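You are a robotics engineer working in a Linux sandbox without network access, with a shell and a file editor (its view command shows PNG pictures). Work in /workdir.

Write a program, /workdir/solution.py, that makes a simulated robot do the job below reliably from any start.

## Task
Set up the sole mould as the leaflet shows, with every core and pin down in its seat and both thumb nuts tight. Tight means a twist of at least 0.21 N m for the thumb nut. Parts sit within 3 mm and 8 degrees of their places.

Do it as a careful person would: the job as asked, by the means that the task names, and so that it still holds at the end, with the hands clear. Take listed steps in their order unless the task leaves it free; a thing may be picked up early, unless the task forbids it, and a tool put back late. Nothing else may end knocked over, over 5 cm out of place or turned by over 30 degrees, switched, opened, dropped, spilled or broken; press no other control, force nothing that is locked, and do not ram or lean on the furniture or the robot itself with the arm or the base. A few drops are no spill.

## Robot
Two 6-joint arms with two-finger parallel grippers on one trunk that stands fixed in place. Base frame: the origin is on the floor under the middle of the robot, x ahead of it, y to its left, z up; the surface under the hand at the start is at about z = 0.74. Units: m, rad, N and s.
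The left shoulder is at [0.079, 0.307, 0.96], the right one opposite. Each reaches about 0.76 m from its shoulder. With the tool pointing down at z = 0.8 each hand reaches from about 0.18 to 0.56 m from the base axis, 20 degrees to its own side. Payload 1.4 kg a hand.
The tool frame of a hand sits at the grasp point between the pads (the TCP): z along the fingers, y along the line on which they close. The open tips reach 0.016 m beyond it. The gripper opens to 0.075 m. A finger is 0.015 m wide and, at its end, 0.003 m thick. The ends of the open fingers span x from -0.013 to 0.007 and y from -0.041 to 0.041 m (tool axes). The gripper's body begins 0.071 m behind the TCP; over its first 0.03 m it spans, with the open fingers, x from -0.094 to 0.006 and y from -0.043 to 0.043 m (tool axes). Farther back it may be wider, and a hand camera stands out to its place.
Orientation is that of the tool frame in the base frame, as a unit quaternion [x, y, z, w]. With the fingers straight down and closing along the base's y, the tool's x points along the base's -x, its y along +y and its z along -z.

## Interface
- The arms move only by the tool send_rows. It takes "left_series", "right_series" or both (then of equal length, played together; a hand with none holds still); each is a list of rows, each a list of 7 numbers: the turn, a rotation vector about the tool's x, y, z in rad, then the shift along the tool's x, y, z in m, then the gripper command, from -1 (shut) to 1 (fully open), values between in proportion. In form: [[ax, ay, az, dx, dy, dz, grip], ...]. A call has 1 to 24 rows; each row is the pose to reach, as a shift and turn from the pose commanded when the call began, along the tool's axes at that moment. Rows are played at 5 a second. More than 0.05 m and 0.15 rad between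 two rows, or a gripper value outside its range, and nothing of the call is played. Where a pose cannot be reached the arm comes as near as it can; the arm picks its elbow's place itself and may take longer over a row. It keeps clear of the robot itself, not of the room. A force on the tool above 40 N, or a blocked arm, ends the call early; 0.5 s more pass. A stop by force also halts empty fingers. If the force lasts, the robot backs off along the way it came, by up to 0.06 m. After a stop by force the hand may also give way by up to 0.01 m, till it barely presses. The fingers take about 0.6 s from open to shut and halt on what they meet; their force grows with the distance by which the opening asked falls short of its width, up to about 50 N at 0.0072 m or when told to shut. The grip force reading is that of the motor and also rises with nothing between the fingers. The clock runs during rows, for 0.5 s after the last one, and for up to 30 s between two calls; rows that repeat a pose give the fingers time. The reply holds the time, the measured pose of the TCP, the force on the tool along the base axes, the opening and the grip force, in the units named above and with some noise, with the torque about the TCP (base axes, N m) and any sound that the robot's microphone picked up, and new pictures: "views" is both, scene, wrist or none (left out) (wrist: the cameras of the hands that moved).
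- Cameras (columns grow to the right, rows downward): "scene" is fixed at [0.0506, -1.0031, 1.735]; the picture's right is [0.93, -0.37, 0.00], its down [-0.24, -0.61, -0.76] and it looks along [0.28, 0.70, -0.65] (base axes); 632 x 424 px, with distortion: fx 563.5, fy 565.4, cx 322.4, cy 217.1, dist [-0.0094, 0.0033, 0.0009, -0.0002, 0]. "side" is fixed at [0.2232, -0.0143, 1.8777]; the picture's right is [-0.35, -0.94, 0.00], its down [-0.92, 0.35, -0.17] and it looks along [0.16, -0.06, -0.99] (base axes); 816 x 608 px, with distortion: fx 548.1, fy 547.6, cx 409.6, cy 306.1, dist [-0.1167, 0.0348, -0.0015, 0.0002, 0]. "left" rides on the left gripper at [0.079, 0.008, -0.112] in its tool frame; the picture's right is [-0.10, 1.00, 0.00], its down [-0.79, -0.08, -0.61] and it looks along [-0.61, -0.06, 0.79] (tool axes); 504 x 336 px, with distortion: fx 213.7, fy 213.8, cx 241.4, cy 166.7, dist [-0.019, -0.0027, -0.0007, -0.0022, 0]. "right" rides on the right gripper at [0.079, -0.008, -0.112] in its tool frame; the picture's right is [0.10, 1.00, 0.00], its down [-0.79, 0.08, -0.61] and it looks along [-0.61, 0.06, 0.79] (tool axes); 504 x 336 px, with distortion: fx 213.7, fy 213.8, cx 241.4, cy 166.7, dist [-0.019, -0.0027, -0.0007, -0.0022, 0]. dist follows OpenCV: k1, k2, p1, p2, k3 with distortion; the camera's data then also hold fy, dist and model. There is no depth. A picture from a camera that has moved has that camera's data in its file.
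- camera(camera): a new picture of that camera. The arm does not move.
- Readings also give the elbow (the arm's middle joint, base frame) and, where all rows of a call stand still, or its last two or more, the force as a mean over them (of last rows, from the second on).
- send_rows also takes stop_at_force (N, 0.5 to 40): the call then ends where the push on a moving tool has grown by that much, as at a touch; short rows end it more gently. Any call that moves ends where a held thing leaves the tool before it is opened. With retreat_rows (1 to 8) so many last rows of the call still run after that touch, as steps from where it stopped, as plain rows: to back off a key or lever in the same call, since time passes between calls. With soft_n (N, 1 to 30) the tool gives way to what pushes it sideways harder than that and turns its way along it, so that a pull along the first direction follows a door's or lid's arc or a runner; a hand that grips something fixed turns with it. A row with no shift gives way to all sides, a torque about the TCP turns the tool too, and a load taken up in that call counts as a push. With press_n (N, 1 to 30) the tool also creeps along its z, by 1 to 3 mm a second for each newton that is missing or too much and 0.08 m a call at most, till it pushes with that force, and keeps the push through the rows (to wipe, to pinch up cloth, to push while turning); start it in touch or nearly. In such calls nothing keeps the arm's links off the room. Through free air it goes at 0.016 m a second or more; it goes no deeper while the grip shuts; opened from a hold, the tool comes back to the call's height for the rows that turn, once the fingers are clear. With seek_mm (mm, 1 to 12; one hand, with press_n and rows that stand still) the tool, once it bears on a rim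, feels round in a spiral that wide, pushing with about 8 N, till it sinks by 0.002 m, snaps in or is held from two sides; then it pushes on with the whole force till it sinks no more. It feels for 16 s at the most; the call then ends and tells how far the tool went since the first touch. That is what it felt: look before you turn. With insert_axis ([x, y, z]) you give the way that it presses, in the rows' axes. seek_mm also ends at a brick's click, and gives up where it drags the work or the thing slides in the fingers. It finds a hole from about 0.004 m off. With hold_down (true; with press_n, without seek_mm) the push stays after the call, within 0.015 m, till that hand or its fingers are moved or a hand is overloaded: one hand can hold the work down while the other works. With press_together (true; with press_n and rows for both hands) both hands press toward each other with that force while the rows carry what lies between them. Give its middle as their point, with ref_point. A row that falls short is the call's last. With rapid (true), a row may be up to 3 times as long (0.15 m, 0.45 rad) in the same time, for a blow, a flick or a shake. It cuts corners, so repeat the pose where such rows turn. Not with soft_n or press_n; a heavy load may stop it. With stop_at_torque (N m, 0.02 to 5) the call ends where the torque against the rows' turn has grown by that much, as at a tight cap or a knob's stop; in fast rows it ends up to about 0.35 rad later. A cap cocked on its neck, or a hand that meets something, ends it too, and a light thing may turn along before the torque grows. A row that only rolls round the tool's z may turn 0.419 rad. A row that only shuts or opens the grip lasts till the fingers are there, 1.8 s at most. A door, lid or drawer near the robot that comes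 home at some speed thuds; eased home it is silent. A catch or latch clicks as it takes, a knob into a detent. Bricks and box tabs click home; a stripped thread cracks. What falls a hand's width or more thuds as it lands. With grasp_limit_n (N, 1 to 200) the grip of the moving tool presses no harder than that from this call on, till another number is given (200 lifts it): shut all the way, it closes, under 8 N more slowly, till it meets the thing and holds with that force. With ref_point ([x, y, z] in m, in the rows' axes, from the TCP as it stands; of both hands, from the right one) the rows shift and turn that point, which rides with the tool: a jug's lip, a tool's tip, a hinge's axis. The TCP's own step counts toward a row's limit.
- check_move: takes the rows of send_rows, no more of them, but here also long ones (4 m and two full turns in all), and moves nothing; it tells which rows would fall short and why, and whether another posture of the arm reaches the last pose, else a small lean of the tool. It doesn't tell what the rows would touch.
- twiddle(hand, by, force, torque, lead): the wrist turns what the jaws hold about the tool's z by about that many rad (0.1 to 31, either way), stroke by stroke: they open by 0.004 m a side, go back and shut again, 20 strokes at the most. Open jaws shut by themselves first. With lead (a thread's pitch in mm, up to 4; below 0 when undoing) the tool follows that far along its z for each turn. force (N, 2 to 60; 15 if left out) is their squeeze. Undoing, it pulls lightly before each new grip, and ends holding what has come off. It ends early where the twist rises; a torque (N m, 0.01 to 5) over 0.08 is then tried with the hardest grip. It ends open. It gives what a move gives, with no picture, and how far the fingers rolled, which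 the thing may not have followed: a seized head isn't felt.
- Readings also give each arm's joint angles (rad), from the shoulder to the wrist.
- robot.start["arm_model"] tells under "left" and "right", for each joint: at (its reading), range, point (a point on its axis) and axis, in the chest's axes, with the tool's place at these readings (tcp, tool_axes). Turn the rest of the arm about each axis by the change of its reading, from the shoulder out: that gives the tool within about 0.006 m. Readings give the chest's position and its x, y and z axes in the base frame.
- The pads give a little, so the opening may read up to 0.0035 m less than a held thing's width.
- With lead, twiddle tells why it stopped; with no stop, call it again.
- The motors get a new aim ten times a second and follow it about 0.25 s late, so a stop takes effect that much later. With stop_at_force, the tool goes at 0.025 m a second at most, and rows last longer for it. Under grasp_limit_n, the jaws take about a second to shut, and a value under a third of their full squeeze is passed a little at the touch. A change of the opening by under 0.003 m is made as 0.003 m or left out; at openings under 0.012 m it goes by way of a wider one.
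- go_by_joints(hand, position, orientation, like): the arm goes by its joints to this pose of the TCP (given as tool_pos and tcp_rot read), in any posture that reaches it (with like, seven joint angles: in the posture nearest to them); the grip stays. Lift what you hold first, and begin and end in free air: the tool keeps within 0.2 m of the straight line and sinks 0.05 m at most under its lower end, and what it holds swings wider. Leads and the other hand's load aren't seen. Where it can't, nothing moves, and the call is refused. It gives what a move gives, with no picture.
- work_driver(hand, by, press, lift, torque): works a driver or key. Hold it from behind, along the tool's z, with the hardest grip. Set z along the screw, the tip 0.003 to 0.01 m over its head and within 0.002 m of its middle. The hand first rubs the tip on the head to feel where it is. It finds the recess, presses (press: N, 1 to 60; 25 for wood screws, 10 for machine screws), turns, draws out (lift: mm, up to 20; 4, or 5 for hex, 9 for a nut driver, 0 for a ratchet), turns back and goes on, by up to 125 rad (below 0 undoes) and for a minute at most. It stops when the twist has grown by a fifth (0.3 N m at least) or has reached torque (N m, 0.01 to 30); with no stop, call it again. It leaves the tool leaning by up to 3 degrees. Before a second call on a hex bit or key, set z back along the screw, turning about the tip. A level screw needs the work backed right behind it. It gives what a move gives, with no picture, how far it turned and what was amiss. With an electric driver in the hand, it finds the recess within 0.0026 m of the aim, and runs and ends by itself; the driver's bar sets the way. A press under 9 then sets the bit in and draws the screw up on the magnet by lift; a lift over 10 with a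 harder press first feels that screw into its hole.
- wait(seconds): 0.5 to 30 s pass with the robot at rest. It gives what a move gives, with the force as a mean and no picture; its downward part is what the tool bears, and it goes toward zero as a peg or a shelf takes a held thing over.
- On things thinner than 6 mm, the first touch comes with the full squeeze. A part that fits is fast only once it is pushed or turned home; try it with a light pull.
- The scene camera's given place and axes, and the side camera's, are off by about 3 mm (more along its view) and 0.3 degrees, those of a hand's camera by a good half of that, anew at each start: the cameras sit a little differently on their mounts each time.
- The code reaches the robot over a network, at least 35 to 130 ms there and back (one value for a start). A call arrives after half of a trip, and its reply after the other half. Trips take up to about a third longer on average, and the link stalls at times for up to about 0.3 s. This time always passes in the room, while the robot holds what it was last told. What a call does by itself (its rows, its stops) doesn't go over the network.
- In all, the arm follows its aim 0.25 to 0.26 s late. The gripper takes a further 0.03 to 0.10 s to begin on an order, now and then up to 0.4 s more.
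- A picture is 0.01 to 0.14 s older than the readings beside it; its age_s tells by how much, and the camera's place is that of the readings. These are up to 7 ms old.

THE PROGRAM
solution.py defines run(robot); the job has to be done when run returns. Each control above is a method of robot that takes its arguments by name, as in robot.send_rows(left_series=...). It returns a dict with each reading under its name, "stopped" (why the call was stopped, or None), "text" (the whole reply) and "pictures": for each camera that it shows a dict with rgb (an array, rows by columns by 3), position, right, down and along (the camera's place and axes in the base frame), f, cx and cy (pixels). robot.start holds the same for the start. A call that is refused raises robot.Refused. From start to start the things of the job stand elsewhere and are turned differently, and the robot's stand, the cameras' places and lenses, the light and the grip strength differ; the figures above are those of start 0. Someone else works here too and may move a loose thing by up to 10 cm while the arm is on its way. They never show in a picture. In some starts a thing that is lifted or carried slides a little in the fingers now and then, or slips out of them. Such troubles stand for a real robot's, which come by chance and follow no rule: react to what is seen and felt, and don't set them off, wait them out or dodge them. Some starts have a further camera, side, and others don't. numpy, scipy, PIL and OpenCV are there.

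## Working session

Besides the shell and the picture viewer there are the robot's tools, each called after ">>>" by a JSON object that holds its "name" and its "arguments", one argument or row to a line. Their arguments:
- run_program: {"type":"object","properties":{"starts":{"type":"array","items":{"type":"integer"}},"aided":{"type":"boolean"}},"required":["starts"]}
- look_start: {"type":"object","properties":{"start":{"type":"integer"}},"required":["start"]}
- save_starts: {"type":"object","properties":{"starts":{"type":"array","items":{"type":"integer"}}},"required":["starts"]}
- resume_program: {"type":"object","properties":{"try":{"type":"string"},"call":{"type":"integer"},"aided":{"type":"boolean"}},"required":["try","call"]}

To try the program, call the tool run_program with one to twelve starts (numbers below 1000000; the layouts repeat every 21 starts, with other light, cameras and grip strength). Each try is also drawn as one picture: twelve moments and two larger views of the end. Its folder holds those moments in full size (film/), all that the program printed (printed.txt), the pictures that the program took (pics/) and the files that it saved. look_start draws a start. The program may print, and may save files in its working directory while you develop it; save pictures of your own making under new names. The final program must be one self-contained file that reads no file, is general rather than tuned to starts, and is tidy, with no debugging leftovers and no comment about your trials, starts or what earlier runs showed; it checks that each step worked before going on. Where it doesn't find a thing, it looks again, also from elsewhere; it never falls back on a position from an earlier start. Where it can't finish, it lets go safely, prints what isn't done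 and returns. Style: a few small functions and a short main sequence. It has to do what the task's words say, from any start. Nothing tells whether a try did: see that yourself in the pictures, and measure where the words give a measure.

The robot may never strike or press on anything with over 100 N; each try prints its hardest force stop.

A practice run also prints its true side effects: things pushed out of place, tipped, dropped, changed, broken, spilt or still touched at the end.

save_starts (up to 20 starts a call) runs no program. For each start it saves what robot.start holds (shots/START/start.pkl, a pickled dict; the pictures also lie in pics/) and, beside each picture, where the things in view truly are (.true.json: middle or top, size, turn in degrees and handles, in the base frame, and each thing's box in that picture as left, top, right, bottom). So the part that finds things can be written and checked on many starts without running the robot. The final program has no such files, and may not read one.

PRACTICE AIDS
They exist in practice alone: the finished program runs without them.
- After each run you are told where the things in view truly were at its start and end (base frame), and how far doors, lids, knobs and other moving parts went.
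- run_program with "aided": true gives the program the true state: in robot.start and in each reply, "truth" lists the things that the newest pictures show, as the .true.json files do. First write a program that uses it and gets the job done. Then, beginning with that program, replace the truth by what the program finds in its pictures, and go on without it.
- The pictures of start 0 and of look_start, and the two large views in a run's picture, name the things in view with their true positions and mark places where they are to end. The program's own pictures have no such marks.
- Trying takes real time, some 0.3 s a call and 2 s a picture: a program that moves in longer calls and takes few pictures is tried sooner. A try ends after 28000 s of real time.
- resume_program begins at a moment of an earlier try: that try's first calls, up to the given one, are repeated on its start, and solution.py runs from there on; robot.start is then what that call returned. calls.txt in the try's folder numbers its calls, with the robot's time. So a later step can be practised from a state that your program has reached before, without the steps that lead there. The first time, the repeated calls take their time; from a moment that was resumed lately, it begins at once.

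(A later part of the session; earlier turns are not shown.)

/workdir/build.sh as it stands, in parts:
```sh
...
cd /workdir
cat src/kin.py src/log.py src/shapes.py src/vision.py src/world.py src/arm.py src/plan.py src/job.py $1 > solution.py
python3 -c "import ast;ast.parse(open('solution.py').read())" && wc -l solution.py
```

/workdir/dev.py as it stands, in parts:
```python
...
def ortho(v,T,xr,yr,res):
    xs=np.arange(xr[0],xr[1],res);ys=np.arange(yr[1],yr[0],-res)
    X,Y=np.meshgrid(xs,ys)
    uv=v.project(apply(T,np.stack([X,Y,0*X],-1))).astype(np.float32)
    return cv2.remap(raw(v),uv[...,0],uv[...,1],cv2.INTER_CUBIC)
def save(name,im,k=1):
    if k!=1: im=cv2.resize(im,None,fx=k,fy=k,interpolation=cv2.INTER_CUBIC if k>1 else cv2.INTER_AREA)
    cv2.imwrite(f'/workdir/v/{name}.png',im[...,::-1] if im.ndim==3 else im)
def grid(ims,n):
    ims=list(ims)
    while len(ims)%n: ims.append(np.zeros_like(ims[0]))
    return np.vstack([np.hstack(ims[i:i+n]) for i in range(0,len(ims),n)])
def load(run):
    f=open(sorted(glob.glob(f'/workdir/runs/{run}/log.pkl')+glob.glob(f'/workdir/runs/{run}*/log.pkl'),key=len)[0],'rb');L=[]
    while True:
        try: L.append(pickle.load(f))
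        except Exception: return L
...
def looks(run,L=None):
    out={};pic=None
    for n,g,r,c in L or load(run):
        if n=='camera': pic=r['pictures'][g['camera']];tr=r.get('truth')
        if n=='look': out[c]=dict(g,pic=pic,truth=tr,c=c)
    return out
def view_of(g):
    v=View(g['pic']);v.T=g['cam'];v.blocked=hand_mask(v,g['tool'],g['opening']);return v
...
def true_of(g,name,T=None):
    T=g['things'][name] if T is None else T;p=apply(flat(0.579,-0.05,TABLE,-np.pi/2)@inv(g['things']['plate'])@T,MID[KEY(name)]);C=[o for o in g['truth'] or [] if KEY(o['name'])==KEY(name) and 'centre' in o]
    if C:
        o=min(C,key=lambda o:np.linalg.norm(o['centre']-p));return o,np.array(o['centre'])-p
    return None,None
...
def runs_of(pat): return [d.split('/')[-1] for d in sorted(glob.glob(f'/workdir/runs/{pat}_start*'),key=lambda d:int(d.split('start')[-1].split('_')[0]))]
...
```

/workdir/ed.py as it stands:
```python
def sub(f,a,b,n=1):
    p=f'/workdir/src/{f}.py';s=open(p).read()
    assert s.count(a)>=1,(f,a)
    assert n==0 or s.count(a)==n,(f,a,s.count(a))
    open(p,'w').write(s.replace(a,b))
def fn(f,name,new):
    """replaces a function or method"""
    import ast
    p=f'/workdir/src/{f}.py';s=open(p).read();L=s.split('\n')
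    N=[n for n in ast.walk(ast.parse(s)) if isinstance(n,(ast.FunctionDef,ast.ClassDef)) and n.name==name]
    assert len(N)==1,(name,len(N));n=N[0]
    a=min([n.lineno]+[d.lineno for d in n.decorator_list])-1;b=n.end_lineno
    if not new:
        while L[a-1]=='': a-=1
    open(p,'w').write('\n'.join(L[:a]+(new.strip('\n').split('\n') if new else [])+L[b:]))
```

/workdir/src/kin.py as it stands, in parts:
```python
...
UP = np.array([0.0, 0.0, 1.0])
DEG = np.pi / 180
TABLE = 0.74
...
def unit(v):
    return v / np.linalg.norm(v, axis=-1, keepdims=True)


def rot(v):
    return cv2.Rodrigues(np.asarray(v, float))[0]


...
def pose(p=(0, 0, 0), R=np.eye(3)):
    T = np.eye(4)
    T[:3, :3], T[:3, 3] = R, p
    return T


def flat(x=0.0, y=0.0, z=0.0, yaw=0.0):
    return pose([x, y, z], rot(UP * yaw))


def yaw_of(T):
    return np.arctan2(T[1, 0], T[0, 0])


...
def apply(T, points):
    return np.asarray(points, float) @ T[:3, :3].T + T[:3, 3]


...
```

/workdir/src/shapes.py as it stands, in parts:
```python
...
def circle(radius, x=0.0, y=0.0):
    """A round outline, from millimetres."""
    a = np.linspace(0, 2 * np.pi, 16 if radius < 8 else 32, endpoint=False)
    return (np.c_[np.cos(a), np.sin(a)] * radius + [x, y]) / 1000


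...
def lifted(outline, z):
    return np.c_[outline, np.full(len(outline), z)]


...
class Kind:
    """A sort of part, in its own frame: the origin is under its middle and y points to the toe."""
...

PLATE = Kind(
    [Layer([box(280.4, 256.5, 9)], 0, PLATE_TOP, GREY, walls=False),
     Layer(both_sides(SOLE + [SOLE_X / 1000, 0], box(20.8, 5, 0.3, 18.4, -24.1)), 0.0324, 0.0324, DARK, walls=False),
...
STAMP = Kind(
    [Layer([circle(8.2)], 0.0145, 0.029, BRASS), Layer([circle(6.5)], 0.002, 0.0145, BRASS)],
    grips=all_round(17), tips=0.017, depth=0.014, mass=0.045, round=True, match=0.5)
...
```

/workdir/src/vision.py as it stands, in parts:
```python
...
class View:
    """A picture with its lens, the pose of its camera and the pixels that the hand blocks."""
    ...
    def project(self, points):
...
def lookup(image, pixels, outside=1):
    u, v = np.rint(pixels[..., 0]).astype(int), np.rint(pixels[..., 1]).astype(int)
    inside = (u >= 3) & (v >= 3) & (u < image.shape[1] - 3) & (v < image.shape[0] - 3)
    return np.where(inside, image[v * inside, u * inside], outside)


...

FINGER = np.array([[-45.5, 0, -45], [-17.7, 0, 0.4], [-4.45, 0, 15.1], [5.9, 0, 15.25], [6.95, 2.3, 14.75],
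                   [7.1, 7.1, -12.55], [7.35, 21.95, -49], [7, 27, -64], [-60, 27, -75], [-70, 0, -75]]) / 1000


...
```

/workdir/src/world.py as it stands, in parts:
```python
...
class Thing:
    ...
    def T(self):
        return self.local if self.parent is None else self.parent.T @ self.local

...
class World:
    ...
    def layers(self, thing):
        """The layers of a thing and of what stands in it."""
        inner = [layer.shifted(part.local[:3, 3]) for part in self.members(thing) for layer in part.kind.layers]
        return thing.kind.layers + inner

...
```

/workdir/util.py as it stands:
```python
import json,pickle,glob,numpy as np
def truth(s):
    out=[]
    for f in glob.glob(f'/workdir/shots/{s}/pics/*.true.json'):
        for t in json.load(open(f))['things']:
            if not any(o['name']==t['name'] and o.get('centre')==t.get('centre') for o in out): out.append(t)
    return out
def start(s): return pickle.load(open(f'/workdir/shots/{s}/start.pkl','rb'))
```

```bash
cd /workdir; cat src/world.py
```

```text
# ---------------------------------------------------------------- what lies where

FLOORS = TABLE + np.array([0, RACK.layers[0].top, PLATE_TOP])
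STAND = np.float32(np.where(GRID[..., 0] < 0.175, 0.838, TABLE))  # heights of the bare table and the robot's stand
TURNS = np.arange(0, 360, 15) * DEG
PLANAR = np.eye(6)[:, [0, 1, 5]]
SCATTER = np.diag(np.repeat([0.0006, 0.002], 3) ** 2)
ARM_DOUBT = np.r_[7, 10, 10, [30] * 3, [12] * 12, 7, 7, 2, 6, 6, [0.7] * 3, [2] * 3, [1] * 6, [0.6] * 3, [2] * 3] / 1000


@dataclass(eq=False)
class Thing:
    """A part or its seat, placed relative to a parent: the plate, the rack, an arm, or None for the table."""
    name: str
    kind: Kind
    parent: object = None
    local: np.ndarray = None
    hole: object = None         # its seat in the rack
    slots: np.ndarray = None    # its unknowns in the filter
    handled: bool = False       # it has been touched, so it may have fallen
    trail: tuple = ()           # where it has been lost since it was last picked up, the latest place first

    @property
    def known(self):
        return self.local is not None and getattr(self.parent, "known", True)

    @property
    def carrier(self):
        return self.parent or self

    @property
    def T(self):
        return self.local if self.parent is None else self.parent.T @ self.local

    @property
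    def place(self):
        return self.T[:3, 3]

    @property
    def body(self):
        """Points on both rims of its main layer."""
        layer = self.kind.layers[0]
        return apply(self.T, np.vstack([lifted(layer.outlines[0], z) for z in (layer.bottom, layer.top)]))

    def lose(self, shift=0):
        self.trail, self.parent, self.local = (self.place + shift, *self.trail), None, None

    def losses_at(self, place):
        return sum(np.linalg.norm(place - lost) < 0.01 for lost in self.trail)


def list_seats(plate, rack):
    """The seats on the plate, in the leaflet's order."""
    def seat(name, kind, x, y, sunk, racked=None):
        hole = racked and Thing(name, kind, rack, flat(*np.divide(racked, 1000), 0.006))
        return Thing(name, kind, plate, flat(x / 1000, y / 1000, PLATE_TOP - sunk), hole)

    def handed(kind, side):
        return kind if side > 0 else kind.mirrored()

    sides = (("left", -1), ("right", 1))
    return [
        *(seat(f"{name} heel core", HEEL, s * SOLE_X, -53.7, HEEL.depth) for name, s in sides),
        *(seat(f"{name} toe core", handed(TOE, s), s * SOLE_X, 53, TOE.depth) for name, s in sides),
        *(seat(f"{name} size stamp", STAMP, s * SOLE_X, -18.2, STAMP.depth, (20 * s, -62)) for name, s in sides),
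        *(seat(f"{which} strap pin of the {name} sole", PIN, s * SOLE_X + 20 * k, 7.8, PIN.depth, (20 * k, 2 + 20 * s))
          for (name, s), (which, k) in product(sides, sides)),
        seat("sprue bush", BUSH, 0, -24.1, BUSH.depth, (0, 64)),
        *(seat(f"{name} ring", handed(RING, s), s * SOLE_X, 0, 0) for name, s in sides),
        *(seat(f"{name} thumb nut", NUT, s * SOLE_X, STUD_Y, NUT.depth - STUD_TOP) for name, s in sides)]


class World:
    """The things, and one Kalman filter over their places on the table and the errors of both arms."""

    def __init__(self, robot):
        self.robot = robot
        self.plate, self.rack = Thing("plate", PLATE), Thing("pin rack", RACK)
        self.seats = list_seats(self.plate, self.rack)
        self.parts = [replace(seat.hole, hole=seat.hole) if seat.hole else Thing(seat.name, seat.kind)
                      for seat in self.seats]
        self.things = [self.plate, self.rack, *self.parts]
        self.arms = [Arm(self, hand, np.arange(len(ARM_DOUBT)) + k * len(ARM_DOUBT)) for k, hand in enumerate(SIDE)]
        for k, thing in enumerate(self.things):
            thing.slots = 2 * len(ARM_DOUBT) + 3 * k + np.arange(3)
        self.P = np.diag(np.r_[ARM_DOUBT, ARM_DOUBT, np.zeros(3 * len(self.things))] ** 2)

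    def blur(self, slots, keep, noise):
        self.P[slots] *= keep
        self.P[:, slots] *= keep
        self.P[np.ix_(slots, slots)] += noise

    def put(self, thing, T, doubt=0.005):
        """Notes that a thing lies free, about there."""
        thing.parent, thing.local = None, T
        turn_doubt = 0 if thing.kind.round and abs(T[2, 2]) > 0.9 else doubt * 5
        self.blur(thing.slots, 0, np.diag([doubt, doubt, turn_doubt]) ** 2)

    def known(self):
        return [thing for thing in self.things if thing.known]

    def floor(self, point):
        """The height of the plate, the rack or the table at a point."""
        for thing in (self.plate, self.rack):
            slab = thing.kind.layers[0]
            if thing.known and np.all(np.abs(apply(inv(thing.T), point)[:2]) < slab.outlines[0].max(0)):
                return TABLE + slab.top
        return TABLE

    def members(self, thing):
        return [part for part in self.parts if part.parent is thing]

    def layers(self, thing):
        """The layers of a thing and of what stands in it."""
        inner = [layer.shifted(part.local[:3, 3]) for part in self.members(thing) for layer in part.kind.layers]
        return thing.kind.layers + inner

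    def edges(self, view, thing, covers):
        """The edges of a thing and of what stands in it, without those that other things may hide."""
        found = []
        for member in self.known():
            if thing in (member, member.parent):
                others = [mask for other, mask in covers.items() if other not in (member, member.parent)]
                edges = view.edges(member.kind.layers, member.T, self.floor(member.place) * (member is not thing))
                found.append(view.outside(edges, np.max([0 * view.blocked, *others], 0)))
        return np.vstack(found)

    def covers(self, view):
        """For each thing the pixels that it covers, filled with the height up to which it may hide others."""
        return {thing: grown(view.cover(thing.kind.layers, thing.T), 2) * np.float32(thing.body[:, 2].max() + 0.0035)
                for thing in self.known()}

    def relation(self, arm, thing, scatter=1 / 16):
        """How the filter's unknowns move a thing as a hand sees it, and the spread of that motion."""
        tool, A = arm.model(arm.q, arm.play)
        H = np.zeros((6, len(self.P)))
        H[:, arm.slots], H[:, thing.slots] = -lever(thing.place - tool[:3, 3]) @ A, PLANAR
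        rest = H[:, arm.slots[-6:]]
        return H, H @ self.P @ H.T + rest @ SCATTER @ rest.T * scatter

    def correct(self, dx):
        for arm in self.arms:
            arm.errors += dx[arm.slots]
        for thing in self.known():
            if thing.parent is None:
                thing.local = twist(PLANAR @ dx[thing.slots], thing.place) @ thing.local

    def learn(self, arm, thing, fit):
        """Takes in where a hand's camera has shown a thing."""
        info, dx = fit.info / 4, np.zeros(len(self.P))
        in_tool = inv(arm.T) @ twist(fit.motion, thing.place) @ thing.T
        surprise = fit.motion @ np.linalg.solve(np.eye(6) + info @ self.relation(arm, thing)[1], info) @ fit.motion
        if surprise > 30 and thing is self.plate:
            self.blur(arm.slots[-6:], 1, SCATTER * 9)
        elif surprise > 30:
            self.put(thing, thing.T)
        note("learn", thing=thing.name, surprise=surprise, share=fit.share, length=fit.length, motion=fit.motion)  # dev
        for _ in range(2):
            H, S = self.relation(arm, thing)
            gain = self.P @ H.T @ np.linalg.solve(np.eye(6) + info @ S, info)
            step = gain @ (difference(arm.T @ in_tool, thing.T) + H @ dx) - dx
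            self.correct(step)
            dx += step
        drop = gain @ H @ self.P
        self.P -= (drop + drop.T) / 2

    def sight(self, arm, view, thing, covers):
        """Looks for a thing where it should be, and learns from it. Tells whether it is there."""
        edges, S = self.edges(view, thing, covers), self.relation(arm, thing)[1]
        at, _, size = edge_pixels(view, edges)
        enough = np.clip(0.45 * size.sum(), 40, 200)
        if size @ (lookup(view.blocked, at) == 0) < enough:
            return False
        fit = fit_edges(view, edges, thing.place, 2 * np.linalg.cholesky(S))
        if fit.share < thing.kind.match or S[3, 3] > 0.01 ** 2:
            wider = np.linalg.cholesky(self.relation(arm, thing, 16)[1])
            fit = max(fit, search_edges(view, edges, thing.place, wider), key=lambda f: f.share ** 2 * f.length)
        if fit.share < thing.kind.match or fit.length < 0.8 * enough:
            note("miss", thing=thing.name, share=fit.share, length=fit.length)  # dev
            return False
        self.learn(arm, thing, fit)
        view.T = arm.T @ arm.mount
        return True

    def seek(self, arm, view, thing):
        """Searches a whole picture for a thing that stands on the table, and notes its place if it is there."""
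        before = thing.local
        for T in self.detect(view, thing, arm.tilt_doubt(), 0.45)[:5]:
            self.put(thing, T, 0.01)
            if self.twin_odds(view, thing) < 0.91 and self.sight(arm, view, thing, self.covers(view)):
                note("sought", thing=thing.name, T=thing.T)  # dev
                return
            thing.local = before

    def look(self, arm):
        """Takes a picture with a hand and learns from it. Gives the view and the things that it confirms.
        The rack slides at a touch, so it is sought at once where it is missed."""
        view, rack = arm.picture(), self.rack
        covers, eye = self.covers(view), view.T[:3, 3]
        near = [thing for thing in self.known()
                if thing.parent is None and covers[thing].any() and np.linalg.norm(thing.place - eye) < 0.5]
        seen = [thing for thing in near if self.sight(arm, view, thing, covers)]
        if rack in near and rack not in seen and not lookup(view.blocked, view.project(rack.place)):
            self.seek(arm, view, rack)
        note("look", hand=arm.hand, tool=arm.T, cam=view.T, opening=arm.opening, seen=[t.name for t in seen], held=arm.held and arm.held.name, things={t.name: t.T for t in self.known()}, q=arm.q, aim=arm.aim)  # dev
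        return view, seen

    def heights(self, without=()):
        """How high the things stand over each cell of the table, with a margin round them."""
        top = STAND
        for thing in set(self.known()) - set(without):
            for layer in thing.kind.layers:
                rims = [apply(thing.T, lifted(line, layer.top)) for line in layer.outlines]
                cells = [np.int32((rim[:, :2] - GRID[0, 0]) / CELL * 8)[:, ::-1] for rim in rims]
                top = np.maximum(top, cv2.fillPoly(0 * top, cells, float(rims[0][:, 2].max()), shift=3))
        return grown(top, 1)

    def outlines(self, view):
        """The pixels on the outlines of the known things."""
        lines = [np.int32(view.project(apply(thing.T, lifted(line, layer.top))) * 8)
                 for thing in self.known() for layer in thing.kind.layers for line in layer.outlines]
        return cv2.polylines(0 * view.blocked, lines, True, 1, 3, shift=3)

    def detect(self, view, thing, tilt, within):
        """Searches a whole picture for a thing. Gives the poses that match it, the best first."""
        heights = self.heights([thing, *self.members(thing)])
        eye, kind, layers = view.T[:3, 3], thing.kind, self.layers(thing)
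        near = np.hypot(np.linalg.norm(GRID - eye[:2], axis=2), eye[2] - TABLE) < within
        floors, enough, guesses = FLOORS[:1], kind.match + 0.16, []
        if thing.handled:
            near &= cv2.blur(np.float32(shows_table(view) | (heights > TABLE + 0.001)), (25, 25)) > 0.4
            floors, enough, guesses = FLOORS, kind.match - 0.15, fallen_poses(view, kind, heights, near)
        guesses += [(z, T) for z in floors for T in likely_poses(view, layers, z, near & is_floor(heights, z))]
        found, taken, spread = [], self.outlines(view), np.diag([0.005, 0.005, 0.002 + tilt / 5, tilt, tilt, 0.15])
        for z, guess in guesses:
            score, length, T = match(view, layers, guess, spread, (z - 0.001) * kind.round, taken)
            T = pose(on_level(eye, T[:3, 3], guess[2, 3]), rot(UP * difference(T, guess)[5]) @ guess[:3, :3])
            if score > enough and is_floor(height_at(heights, apply(T, kind.middle)), z):
                found.append(((score - min(enough, kind.match)) * length, T))
                note("detect", thing=thing.name, T=T, score=score)  # dev
        return [T for _, T in sorted(found, key=lambda find: -find[0])]

    def twin_odds(self, view, thing):
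        """How well a picture shows the other foot's toe core or the rack turned round, against the thing as noted."""
        layers, spread = self.layers(thing), np.diag([0.004, 0.004, 0.002, 0.005, 0.005, 0.15])
        twin = [layer.mirrored() for layer in layers]
        twins = [match(view, twin, thing.T @ flat(yaw=turn * DEG), spread)[0] for turn in thing.kind.twins]
        return max(twins) / max(match(view, layers, thing.T, spread)[0], 0.1) if twins else 0


def height_at(heights, points):
    return lookup(heights, ((points[..., :2] - GRID[0, 0]) / CELL)[..., ::-1], TABLE)


def is_floor(heights, z):
    """Tells where the floor is at a level, with nothing higher than a ring on it."""
    return (heights > z - 0.001) & (heights < z + RING_TOP * (z != FLOORS[1]) + 0.0005)


def is_propped(heights, point):
    """Tells whether the middle of a leaning part can be at a point: not inside a thing, nor in mid-air."""
    return height_at(-grown(-heights, 3), point) + 0.003 < point[2] < height_at(heights, point) + 0.035


def on_level(eye, point, z):
    """Where the line of sight to a point meets a height."""
    return eye + (point - eye) * (z - eye[2]) / (point[2] - eye[2])


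def fallen_poses(view, kind, heights, near):
    """The floors and poses at which a part that has fallen, and may lie any way up, shows best."""
    head, eye, found = kind.layers[0], view.T[:3, 3], []
    rests = [(z, flat(yaw=yaw) @ kind.tilted(tilt * DEG, roll * DEG)) for z in FLOORS
             for tilt in ((0, 40, 90, 180) if kind is BUSH and z > TABLE else (0, 90, 180))
             for roll in (kind.rolls if tilt == 90 else [0])
             for yaw in (TURNS[::2] if tilt % 180 or not kind.round else [0])]
    blob = Layer([head.outlines[0] * 1.15], 0, 0, head.ink if head.walls else COOL)
    for spot, (z, rest) in product(likely_poses(view, [blob], TABLE + 0.025, near, 25 if kind.round else 6), rests):
        offset = apply(rest, kind.middle)
        centre = on_level(eye, spot[:3, 3], z + offset[2])
        if is_floor(height_at(heights, centre), z):
            T = pose(centre - offset) @ rest
            fit = search_edges(view, view.edges(kind.layers, T, z), centre, PLANAR * [0.004, 0.004, 0.12], 300)
            found.append(((fit.share - 0.4) * fit.length, z, twist(fit.motion, centre) @ T))
    return [find[1:] for find in sorted(found, key=lambda find: -find[0])[:30]]


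def match(view, layers, T, spread, floor=0.0, taken=0):
    """Fits a part to a picture near a pose. Gives a score, the pixels of outline in view and the pose.
    A part scores less where much of it is out of sight or lies on outlines that are taken."""
    depth = T[2, 3] - floor
    for reaches in ((6, 4, 3), (3, 2, 2)):
        edges = view.edges(layers, T, T[2, 3] - depth)
        fit = fit_edges(view, edges, T[:3, 3], spread, reaches)
        T = twist(fit.motion, T[:3, 3]) @ T
    at, _, size = edge_pixels(view, edges)
    own = size @ (lookup(view.blocked | taken, at) == 0)
    return fit.share * min(1.0, own / (0.6 * size.sum() + 1e-9)), fit.length, T
```

```bash
cd /workdir; python3 - <<'E'
exec(open('dev.py').read())
st=start(0)
v=View(st['pictures']['side']);v.rgb=np.float32(st['pictures']['side']['rgb'])
im=ortho(v,flat(0.5,0,TABLE,-np.pi/2),(-0.7,0.7),(-0.4,0.5),0.001)
save('a',im)
E
```

```text
(no output)
```

View /workdir/v/a.png

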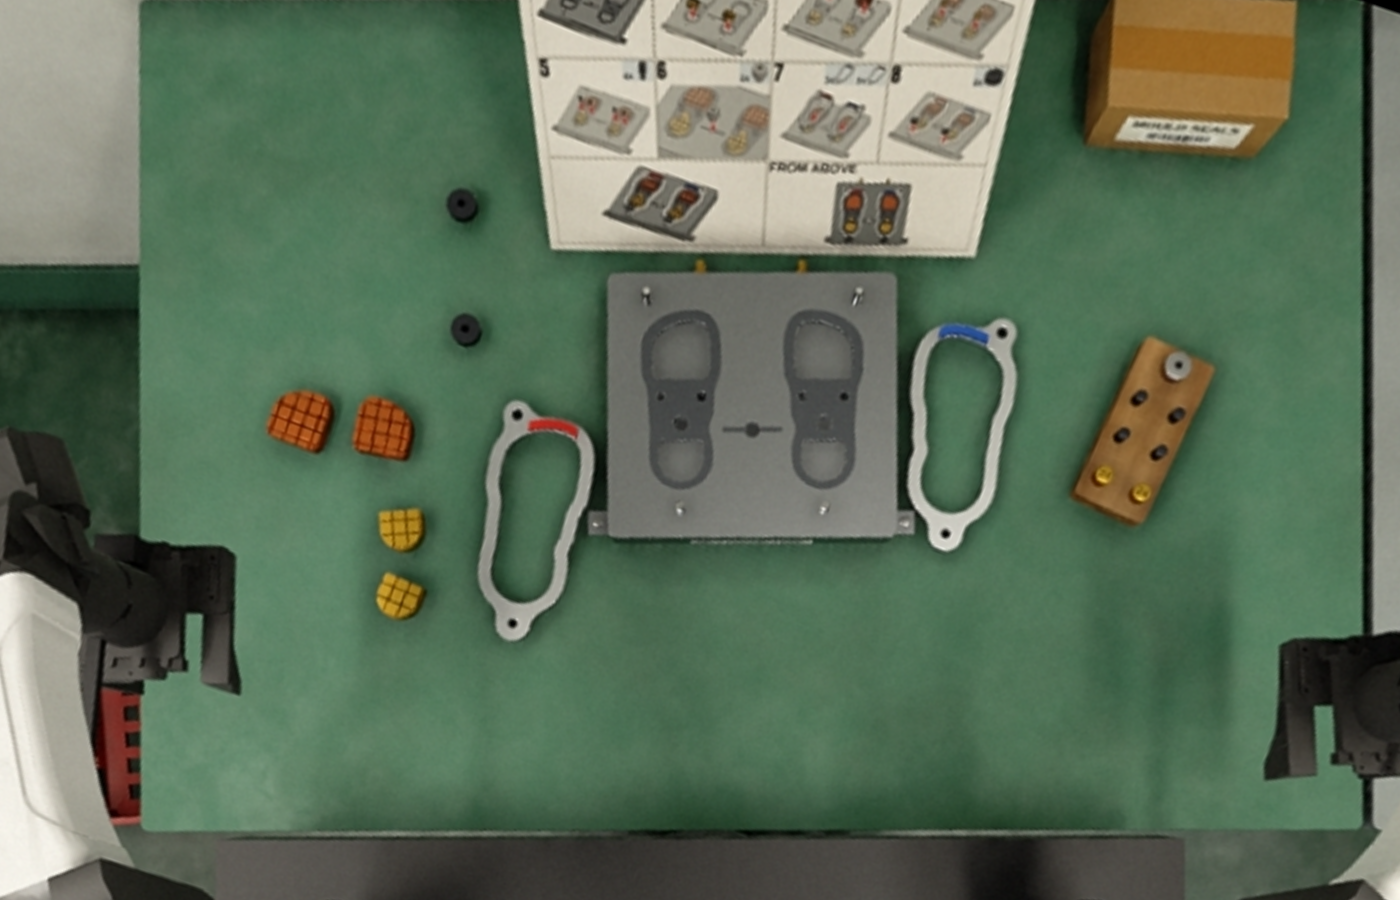

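```bash
cd /workdir; cat > exp/stampdata.py <<'E'
exec(open('/workdir/dev.py').read())
D=[]
for run in runs_of('023')+runs_of('024')+runs_of('026')+runs_of('022')+runs_of('021'):
    try: L=load(run)
    except Exception: continue
    LK=looks(run,L)
    tag={}
    for n,g,r,c in L:
        if n=='plan' and 'stamp' in g['thing']: 
            cs=[k for k in LK if k>c][:3]
            for i,k in enumerate(cs): tag[k]=(f'take{i}',g['thing'])
            cur=g['thing']
        if n=='sits' and 'stamp' in g['thing']: tag[c]=('sits',cur)
    for c,(t,name) in tag.items():
        g=LK.get(c)
        if not g or name not in g['things']: continue
        o,d=true_of(g,name)
        if o is None: continue
        D.append(dict(run=run,c=c,tag=t,name=name,g={k:g[k] for k in('pic','cam','tool','opening','things','held','c')},o=o,d=d))
    g=LK[max(LK)]
pickle.dump(D,open('/workdir/exp/stamps.pkl','wb'));print(len(D))
E
time python3 exp/stampdata.py
python3 - <<'E'
exec(open('dev.py').read())
D=pickle.load(open('exp/stamps.pkl','rb'))
ims=[]
for e in D:
    if e['tag']=='sits':
        g=e['g'];v=view_of(g);T=g['things'][e['name']]
        im=ortho(v,T@pose(UP*0.029),(-0.011,0.011),(-0.011,0.011),0.0002).copy()[:110,:110]
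        cv2.putText(im,str(int(e['o']['yaw'])+90),(1,12),0,0.45,(255,255,255),1);ims.append(im)
print(len(ims));save('a',grid(ims[:140],14))
E
```

```text
683
128
real	0m9.662s
user	0m7.448s
sys	0m2.324s
```

View /workdir/v/a.png

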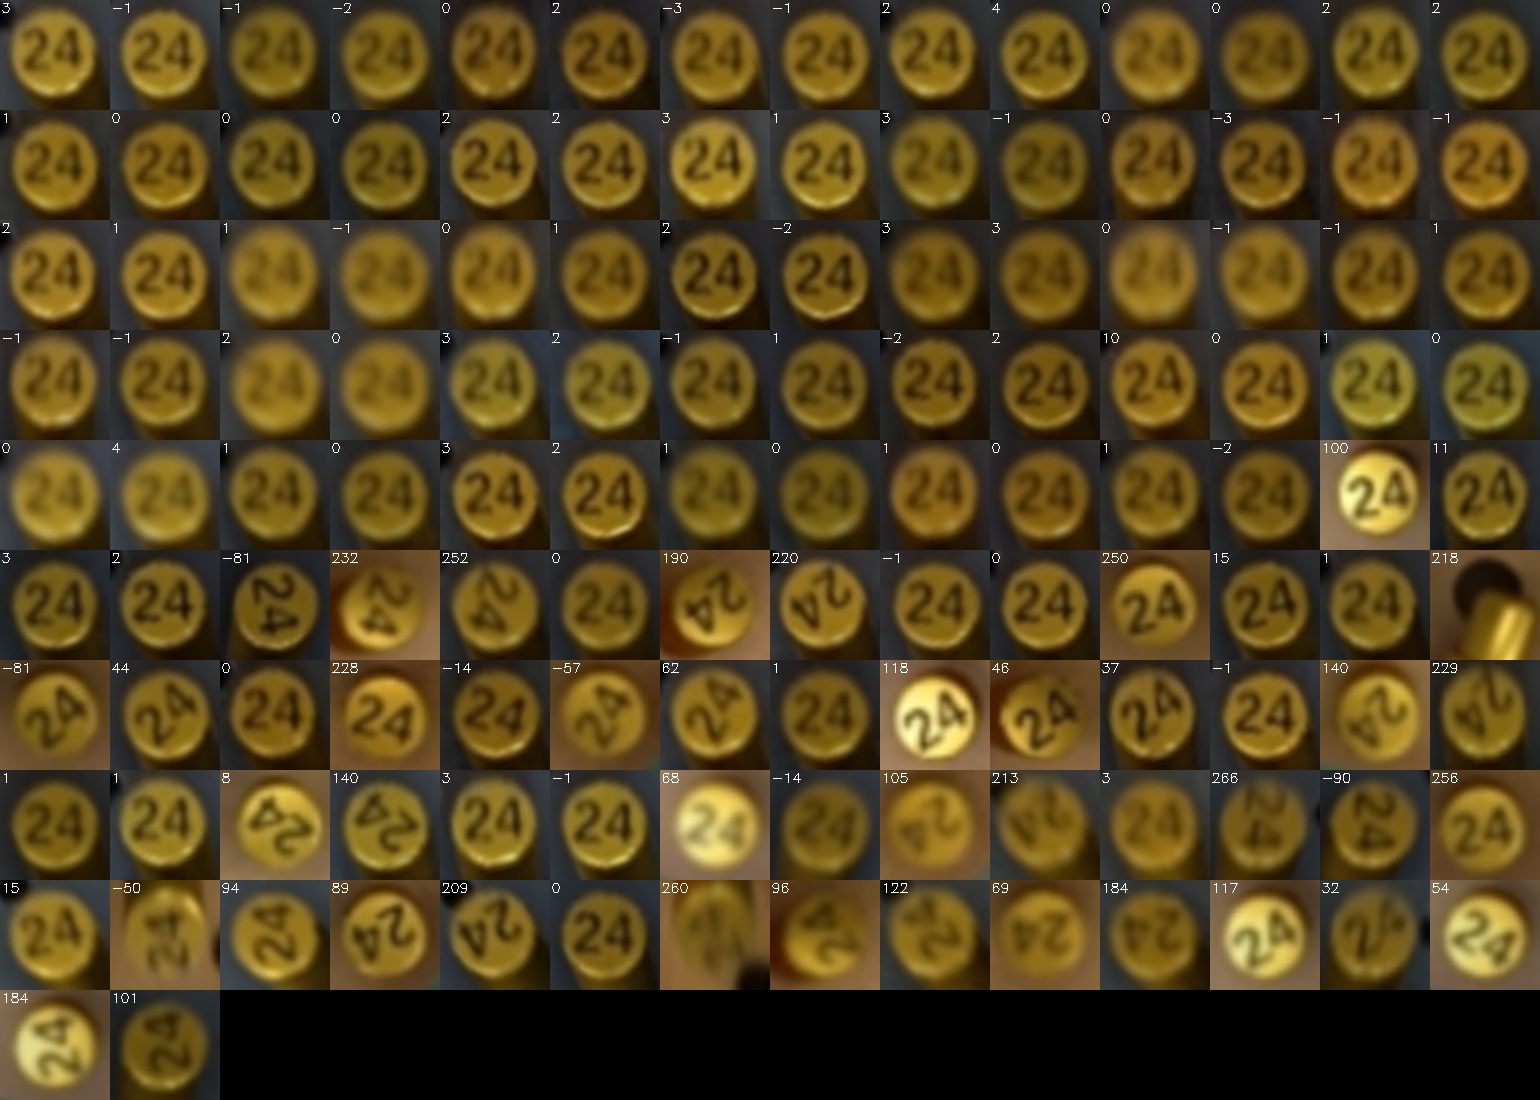

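```bash
cd /workdir; python3 - <<'E'
exec(open('dev.py').read())
D=pickle.load(open('exp/stamps.pkl','rb'))
ims=[]
for e in D:
    if e['tag'] in('take1','take2') and e['run'][:3] in('023','024','026') and e['o']['tilt']<2:
        g=e['g'];v=view_of(g);v.rgb=np.float32(g['pic']['rgb']);T=g['things'][e['name']]
        dy=e['o']['yaw']*DEG-yaw_of(T)
        im=np.float32(ortho(v,T@flat(z=0.029,yaw=dy),(-0.01,0.01),(-0.01,0.01),0.0001)[:200,:200,:2].mean(2))
        ims.append(im/im[60:140,60:140].mean())
sh=np.array([cv2.Laplacian(cv2.GaussianBlur(i,(0,0),2),cv2.CV_32F)[60:140,50:150].std() for i in ims])
ims=[ims[k] for k in np.argsort(-sh)[:40]]
m=np.mean(ims,0)
for _ in range(2):
    out=[];S=[]
    for i in ims:
        r=cv2.matchTemplate(i,m[55:145,35:165],cv2.TM_CCOEFF_NORMED);y,x=np.unravel_index(r.argmax(),r.shape);S.append((55-y,35-x));out.append(np.roll(i,(55-y,35-x),(0,1)))
    m=np.mean(out,0)
print(np.mean(S,0),np.std(S,0))
im=cv2.resize(np.uint8(np.clip(m*170,0,255)),None,fx=5,fy=5,interpolation=cv2.INTER_CUBIC);im=np.dstack([im]*3)
for k in range(0,1000,50):
    im[k,::4]=im[::4,k]=(255,0,0) if k==500 else (0,120,255)
save('a',im);np.save('exp/face.npy',m)
E
```

```text
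[0.65  0.025] [3.9972 1.981 ]
```

View /workdir/v/a.png

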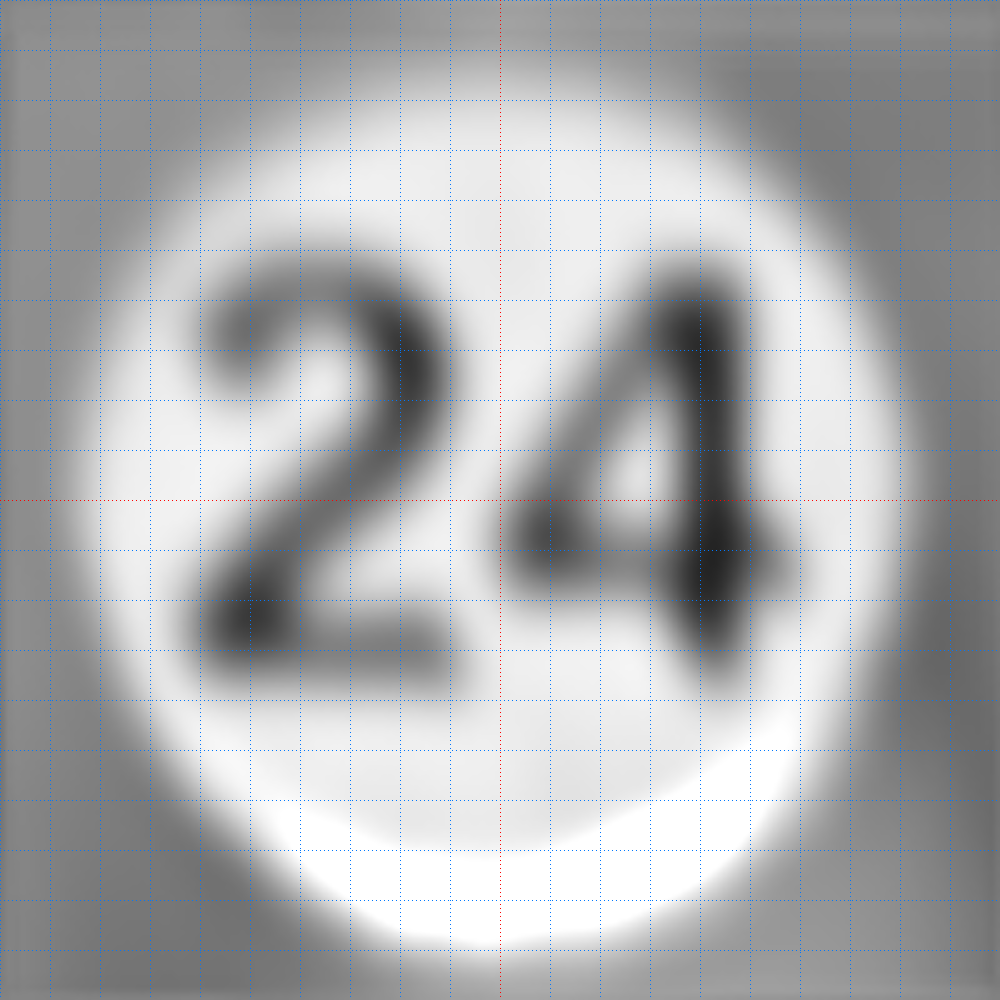

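```bash
cd /workdir; cat > exp/num.py <<'E'
exec(open('/workdir/dev.py').read())
D=pickle.load(open('/workdir/exp/stamps.pkl','rb'))
NUMBER = [np.reshape(mm, (-1, 2)) for mm in (
    [-5.3, 2.5, -5, 3.6, -4.2, 4.3, -3.2, 4.4, -2.2, 3.8, -1.7, 2.6, -2.2, 1.2, -4.4, -1, -5.4, -2.9, -1.2, -2.9],
    [4.2, -3.1, 4.2, 4.3, 3.7, 4.3, 0.4, -1.2, 5.5, -1.2])]
def number_turn(view,T,sig=2,rad=21,hp=0):
    y,x=np.mgrid[-30:31,-30:31]/3000
    at=view.project(apply(T,np.dstack([x,y,0*x+0.029])))
    face=cv2.remap(view.rgb[...,:2].mean(2),np.float32(at),None,cv2.INTER_CUBIC)
    disc=cv2.circle(np.zeros((43,43),np.float32),(21,21),rad,1,-1)
    ink=-cv2.GaussianBlur(cv2.polylines(0*disc,[np.int32((l*3+21)*8) for l in NUMBER],False,1,2,shift=3),(0,0),sig)
    if hp:
        face=face-cv2.morphologyEx(face,cv2.MORPH_CLOSE,cv2.getStructuringElement(cv2.MORPH_ELLIPSE,(hp,hp)))
    s=[cv2.matchTemplate(face,cv2.warpAffine(ink,cv2.getRotationMatrix2D((21,21),-t,1),(43,43)),cv2.TM_CCOEFF_NORMED,mask=disc).max() for t in range(-180,180)]
    return np.argmax(s)-180,max(s)
def test(f,**k):
    R={}
    for e in D:
        if e['o']['tilt']>6 or np.linalg.norm(e['d'])>0.006: continue
        g=e['g'];T=g['things'][e['name']]
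        if T[2,2]<0.99: continue
        if 'v' not in e: e['v']=view_of(g)
        t,s=f(e['v'],T,**k)
        R.setdefault(e['tag'],[]).append(((t+yaw_of(T)/DEG-(yaw_of(g['things']['plate'])/DEG+90)-e['o']['yaw']+180)%360-180,s))
    print(k)
    for tag,r in R.items():
        r=np.array(r);ok=abs(r[:,0])<15
        print('  ',tag,len(r),'mean %.1f sd %.1f max %.1f'%(r[ok,0].mean(),r[ok,0].std(),abs(r[ok,0]).max()),'score',np.percentile(r[ok,1],[0,5,50]).round(2),'bad',r[~ok].round(2).tolist()[:8])
    return R
E
python3 - <<'E'
exec(open('exp/num.py').read())
t=time.time()
test(number_turn)
print(time.time()-t)
test(number_turn,rad=19)
test(number_turn,hp=21)
test(number_turn,hp=21,sig=2.7)
E
```

```text
Still running in the background as job /tmp/bash_jobs.1000/a96da411de7b (pid 12246).
```

```bash
cd /workdir; cat /tmp/bash_jobs.1000/a96da411de7b/stdout; kill -- -$(cat /tmp/bash_jobs.1000/a96da411de7b/pid); python3 - <<'E'
exec(open('exp/num.py').read())
e=D[0];v=view_of(e['g']);t=time.time();print(number_turn(v,e['g']['things'][e['name']]),time.time()-t)
E
```

```text
(np.int64(-1), np.float32(0.9630109)) 0.4306454658508301
```

```bash
cd /workdir; cat >> exp/num.py <<'E'
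STROKES=np.vstack([np.linspace(a,b,int(np.hypot(*(b-a))*3)+1,endpoint=False) for l in NUMBER for a,b in zip(l,l[1:])])
FACE=np.array([(x,y,0) for x,y in product(np.arange(-7,7.1,0.5),repeat=2) if np.hypot(x,y)<6.8])
from functools import lru_cache
@lru_cache
def inks(sig,rad):
    F=FACE[np.hypot(FACE[:,0],FACE[:,1])<rad]
    I=np.array([np.exp(-np.sum(((F@rot(UP*t*DEG))[:,None,:2]-STROKES)**2,2)/2/sig**2).sum(1) for t in range(-180,180)])
    return F,I
def number_turn(view,T,sig=0.8,rad=6.8,deg=0,step=0.4):
    F,I=inks(sig,rad)
    S=np.array([(x,y,29) for x,y in product(np.arange(-2.8,2.9,step),repeat=2)])
    P=-cv2.remap(view.rgb[...,0],np.float32(view.project(apply(T,(S[:,None]+F)/1000))),None,cv2.INTER_CUBIC)
    r2=(F**2).sum(1)
    B=np.array([1+0*r2,F[:,0],F[:,1],r2,r2**2,r2**2*F[:,0],r2**2*F[:,1]][:deg+1]).T;Q=np.linalg.qr(B)[0]
    s=(unit(P-P@Q@Q.T)@unit(I-I@Q@Q.T).T).max(0)
    return np.argmax(s)-180,s.max()
E
timeout 500 python3 -u - <<'E'
exec(open('exp/num.py').read())
t=time.time()
test(number_turn)
print(time.time()-t)
test(number_turn,deg=4)
test(number_turn,deg=6)
test(number_turn,deg=6,sig=0.6)
test(number_turn,rad=6.2)
E
```

```text
{}
   take0 139 mean -0.8 sd 0.6 max 2.6 score [0.68 0.8  0.94] bad []
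   take1 139 mean -0.7 sd 0.7 max 2.6 score [0.63 0.8  0.93] bad []
   take2 139 mean -0.6 sd 1.1 max 6.6 score [0.46 0.7  0.91] bad [[-175.36, 0.58]]
   sits 127 mean -0.7 sd 0.7 max 2.6 score [0.51 0.81 0.94] bad []
11.367380857467651
{'deg': 4}
   take0 139 mean -0.8 sd 0.6 max 2.3 score [0.87 0.89 0.94] bad []
   take1 139 mean -0.8 sd 0.7 max 2.6 score [0.79 0.86 0.93] bad []
   take2 139 mean -0.6 sd 1.0 max 3.3 score [0.55 0.74 0.9 ] bad [[45.42, 0.56]]
   sits 127 mean -0.7 sd 0.7 max 2.0 score [0.84 0.88 0.94] bad []
{'deg': 6}
   take0 139 mean -0.9 sd 0.6 max 2.3 score [0.86 0.89 0.94] bad []
   take1 139 mean -0.9 sd 0.7 max 2.6 score [0.8  0.86 0.93] bad []
   take2 139 mean -0.8 sd 1.0 max 5.6 score [0.69 0.74 0.9 ] bad [[-68.7, 0.56]]
   sits 127 mean -0.8 sd 0.6 max 2.0 score [0.84 0.9  0.94] bad []
{'deg': 6, 'sig': 0.6}
   take0 139 mean -0.8 sd 0.6 max 2.2 score [0.76 0.82 0.9 ] bad []
   take1 139 mean -0.8 sd 0.8 max 2.6 score [0.72 0.78 0.89] bad []
   take2 139 mean -0.7 sd 0.9 max 4.6 score [0.5  0.66 0.84] bad []
   sits 127 mean -0.7 sd 0.7 max 2.0 score [0.77 0.81 0.9 ] bad []
{'rad': 6.2}
   take0 139 mean -0.8 sd 0.7 max 2.6 score [0.74 0.85 0.95] bad []
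   take1 139 mean -0.8 sd 0.7 max 2.6 score [0.67 0.83 0.94] bad []
   take2 139 mean -0.8 sd 1.1 max 5.6 score [0.54 0.74 0.91] bad []
   sits 127 mean -0.7 sd 0.6 max 2.6 score [0.56 0.85 0.94] bad []
```

```bash
cd /workdir; cp -r src old/src11; python3 - <<'E'
exec(open('ed.py').read())
s=open('src/job.py').read()
print('Trouble with the' in s, 'orient(' in s)
sub('shapes','''
PLATE = Kind(''','''NUMBER = [np.int32(tenths).reshape(-1, 2) for tenths in (  # the strokes on a size stamp, in tenths of a millimetre
    [-53, 26, -49, 37, -41, 44, -31, 44, -21, 38, -17, 26, -22, 12, -44, -9, -54, -28, -12, -29],
    [42, -32, 43, 42, 38, 42, 4, -12, 55, -13])]

PLATE = Kind(''')
sub('vision','''

FINGER = np.array(''','''

def number_turn(view, T):
    """How far the number on a stamp is turned from that at a pose; 0 where the picture doesn't show it."""
    face = np.array([(x, y, 0) for x, y in product(range(-70, 70, 5), repeat=2) if np.hypot(x, y) < 68])
    shifts, turns = lifted(list(product(range(-28, 29, 4), repeat=2)), 0), np.arange(-180, 180) * DEG
    at = view.project(apply(T, (shifts[:, None] + face) / 10000 + UP * STAMP.layers[0].top))
    seen = cv2.remap(view.rgb[..., 0], np.float32(at), None, cv2.INTER_CUBIC)
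    strokes = cv2.polylines(np.ones((160, 160)), [line + 80 for line in NUMBER], False, 0, 8)
    drawn = lookup(cv2.GaussianBlur(strokes, (0, 0), 7.5), np.array([face @ rot(UP * turn) for turn in turns]) + 80)
    shading = np.linalg.qr(np.c_[face[:, :2], np.vander((face ** 2).sum(1), 3)])[0]
    seen, drawn = (unit(grey - grey @ shading @ shading.T) for grey in (seen, drawn))
    scores = (seen @ drawn.T).max(0)
    note("number", turn=turns[np.argmax(scores)] / DEG, score=scores.max())  # dev
    return turns[np.argmax(scores)] * (scores.max() > 0.78)


FINGER = np.array(''')
E
cat src/log.py | head -45; sed -n 1,30p src/kin.py
timeout 400 python3 -u - <<'E'
exec(open('dev.py').read())
D=pickle.load(open('exp/stamps.pkl','rb'))
last={}
def note(n,**k): last.update(k)
R={};N=[];rng=np.random.default_rng(0)
t0=time.time()
for e in D:
    g=e['g'];T=g['things'][e['name']];v=view_of(g)
    for k in range(2):
        a=rng.uniform(0,6.28);number_turn(v,pose(np.r_[np.cos(a),np.sin(a),0]*rng.uniform(0.005,0.03))@T);N.append(last['score'])
    number_turn(v,T)
    tag=e['tag'] if e['o']['tilt']<6 and np.linalg.norm(e['d'])<0.006 and T[2,2]>0.99 else 'odd'
    R.setdefault(tag,[]).append(((last['turn']+yaw_of(T)/DEG-(yaw_of(g['things']['plate'])/DEG+90)-e['o']['yaw']+180)%360-180,last['score']))
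print((time.time()-t0)/len(D)/3)
for tag,r in R.items():
    r=np.array(r);ok=abs(r[:,0])<15
    print(tag,len(r),'mean %.1f sd %.1f max %.1f'%(r[ok,0].mean(),r[ok,0].std(),abs(r[ok,0]).max()),np.percentile(r[ok,1],[0,5,50]).round(2),'bad',np.sort(r[~ok,1])[-6:].round(2))
N=np.array(N);print('elsewhere',np.isnan(N).sum(),np.nanpercentile(N,[50,90,99,100]).round(2))
E
```

```text
False False


import pickle
import time as _time
_LOG = []


class Logged:
    def __init__(self, robot):
        self._r = robot
        self.start = robot.start
        self.Refused = robot.Refused
        self._f = open("log.pkl", "wb")
        self.count = 0
        self.note("start", {}, robot.start)

    def note(self, name, args, reply=None):
        pickle.dump((name, args, reply, self.count), self._f)
        self._f.flush()

    def __getattr__(self, name):
        fn = getattr(self._r, name)

        def call(**args):
            reply = fn(**args)
            self.count += 1
            self.note(name, args, reply)
            return reply
        return call


def logged(robot):
    _LOG.append(Logged(robot))
    return _LOG[-1]


def note(name, **args):
    if _LOG:
        _LOG[-1].note(name, args)
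"""Sets up the sole mould: cores, stamps, pins, bush, rings and thumb nuts, in the leaflet's order.

Parts are found by matching their outlines in the pictures. The same matches teach a Kalman filter how far each
hand lies from where it is read. The soft joints are driven with their friction and their load allowed for.
"""
from contextlib import suppress
from dataclasses import dataclass, replace
from functools import lru_cache
from itertools import product

import cv2
import numpy as np
from scipy import fft
from scipy.spatial.transform import Rotation

UP = np.array([0.0, 0.0, 1.0])
DEG = np.pi / 180
TABLE = 0.74


class Trouble(Exception):
    """A step did not work."""


class Missing(Trouble):
    """A thing can't be found anywhere."""


# ---------------------------------------------------------------- poses and kinematics

0.02232112938046397
take0 139 mean -0.1 sd 0.5 max 1.9 [0.87 0.89 0.95] bad []
take1 139 mean -0.2 sd 0.7 max 2.3 [0.81 0.86 0.94] bad []
take2 139 mean -0.1 sd 0.9 max 2.4 [0.68 0.76 0.91] bad [0.53 0.58]
sits 127 mean 0.0 sd 0.7 max 1.9 [0.84 0.89 0.94] bad []
odd 139 mean 3.6 sd 8.1 max 13.3 [0.51 0.59 0.87] bad [0.94 0.94 0.94 0.95 0.95 0.95]
elsewhere 0 [0.58 0.64 0.73 0.93]
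```

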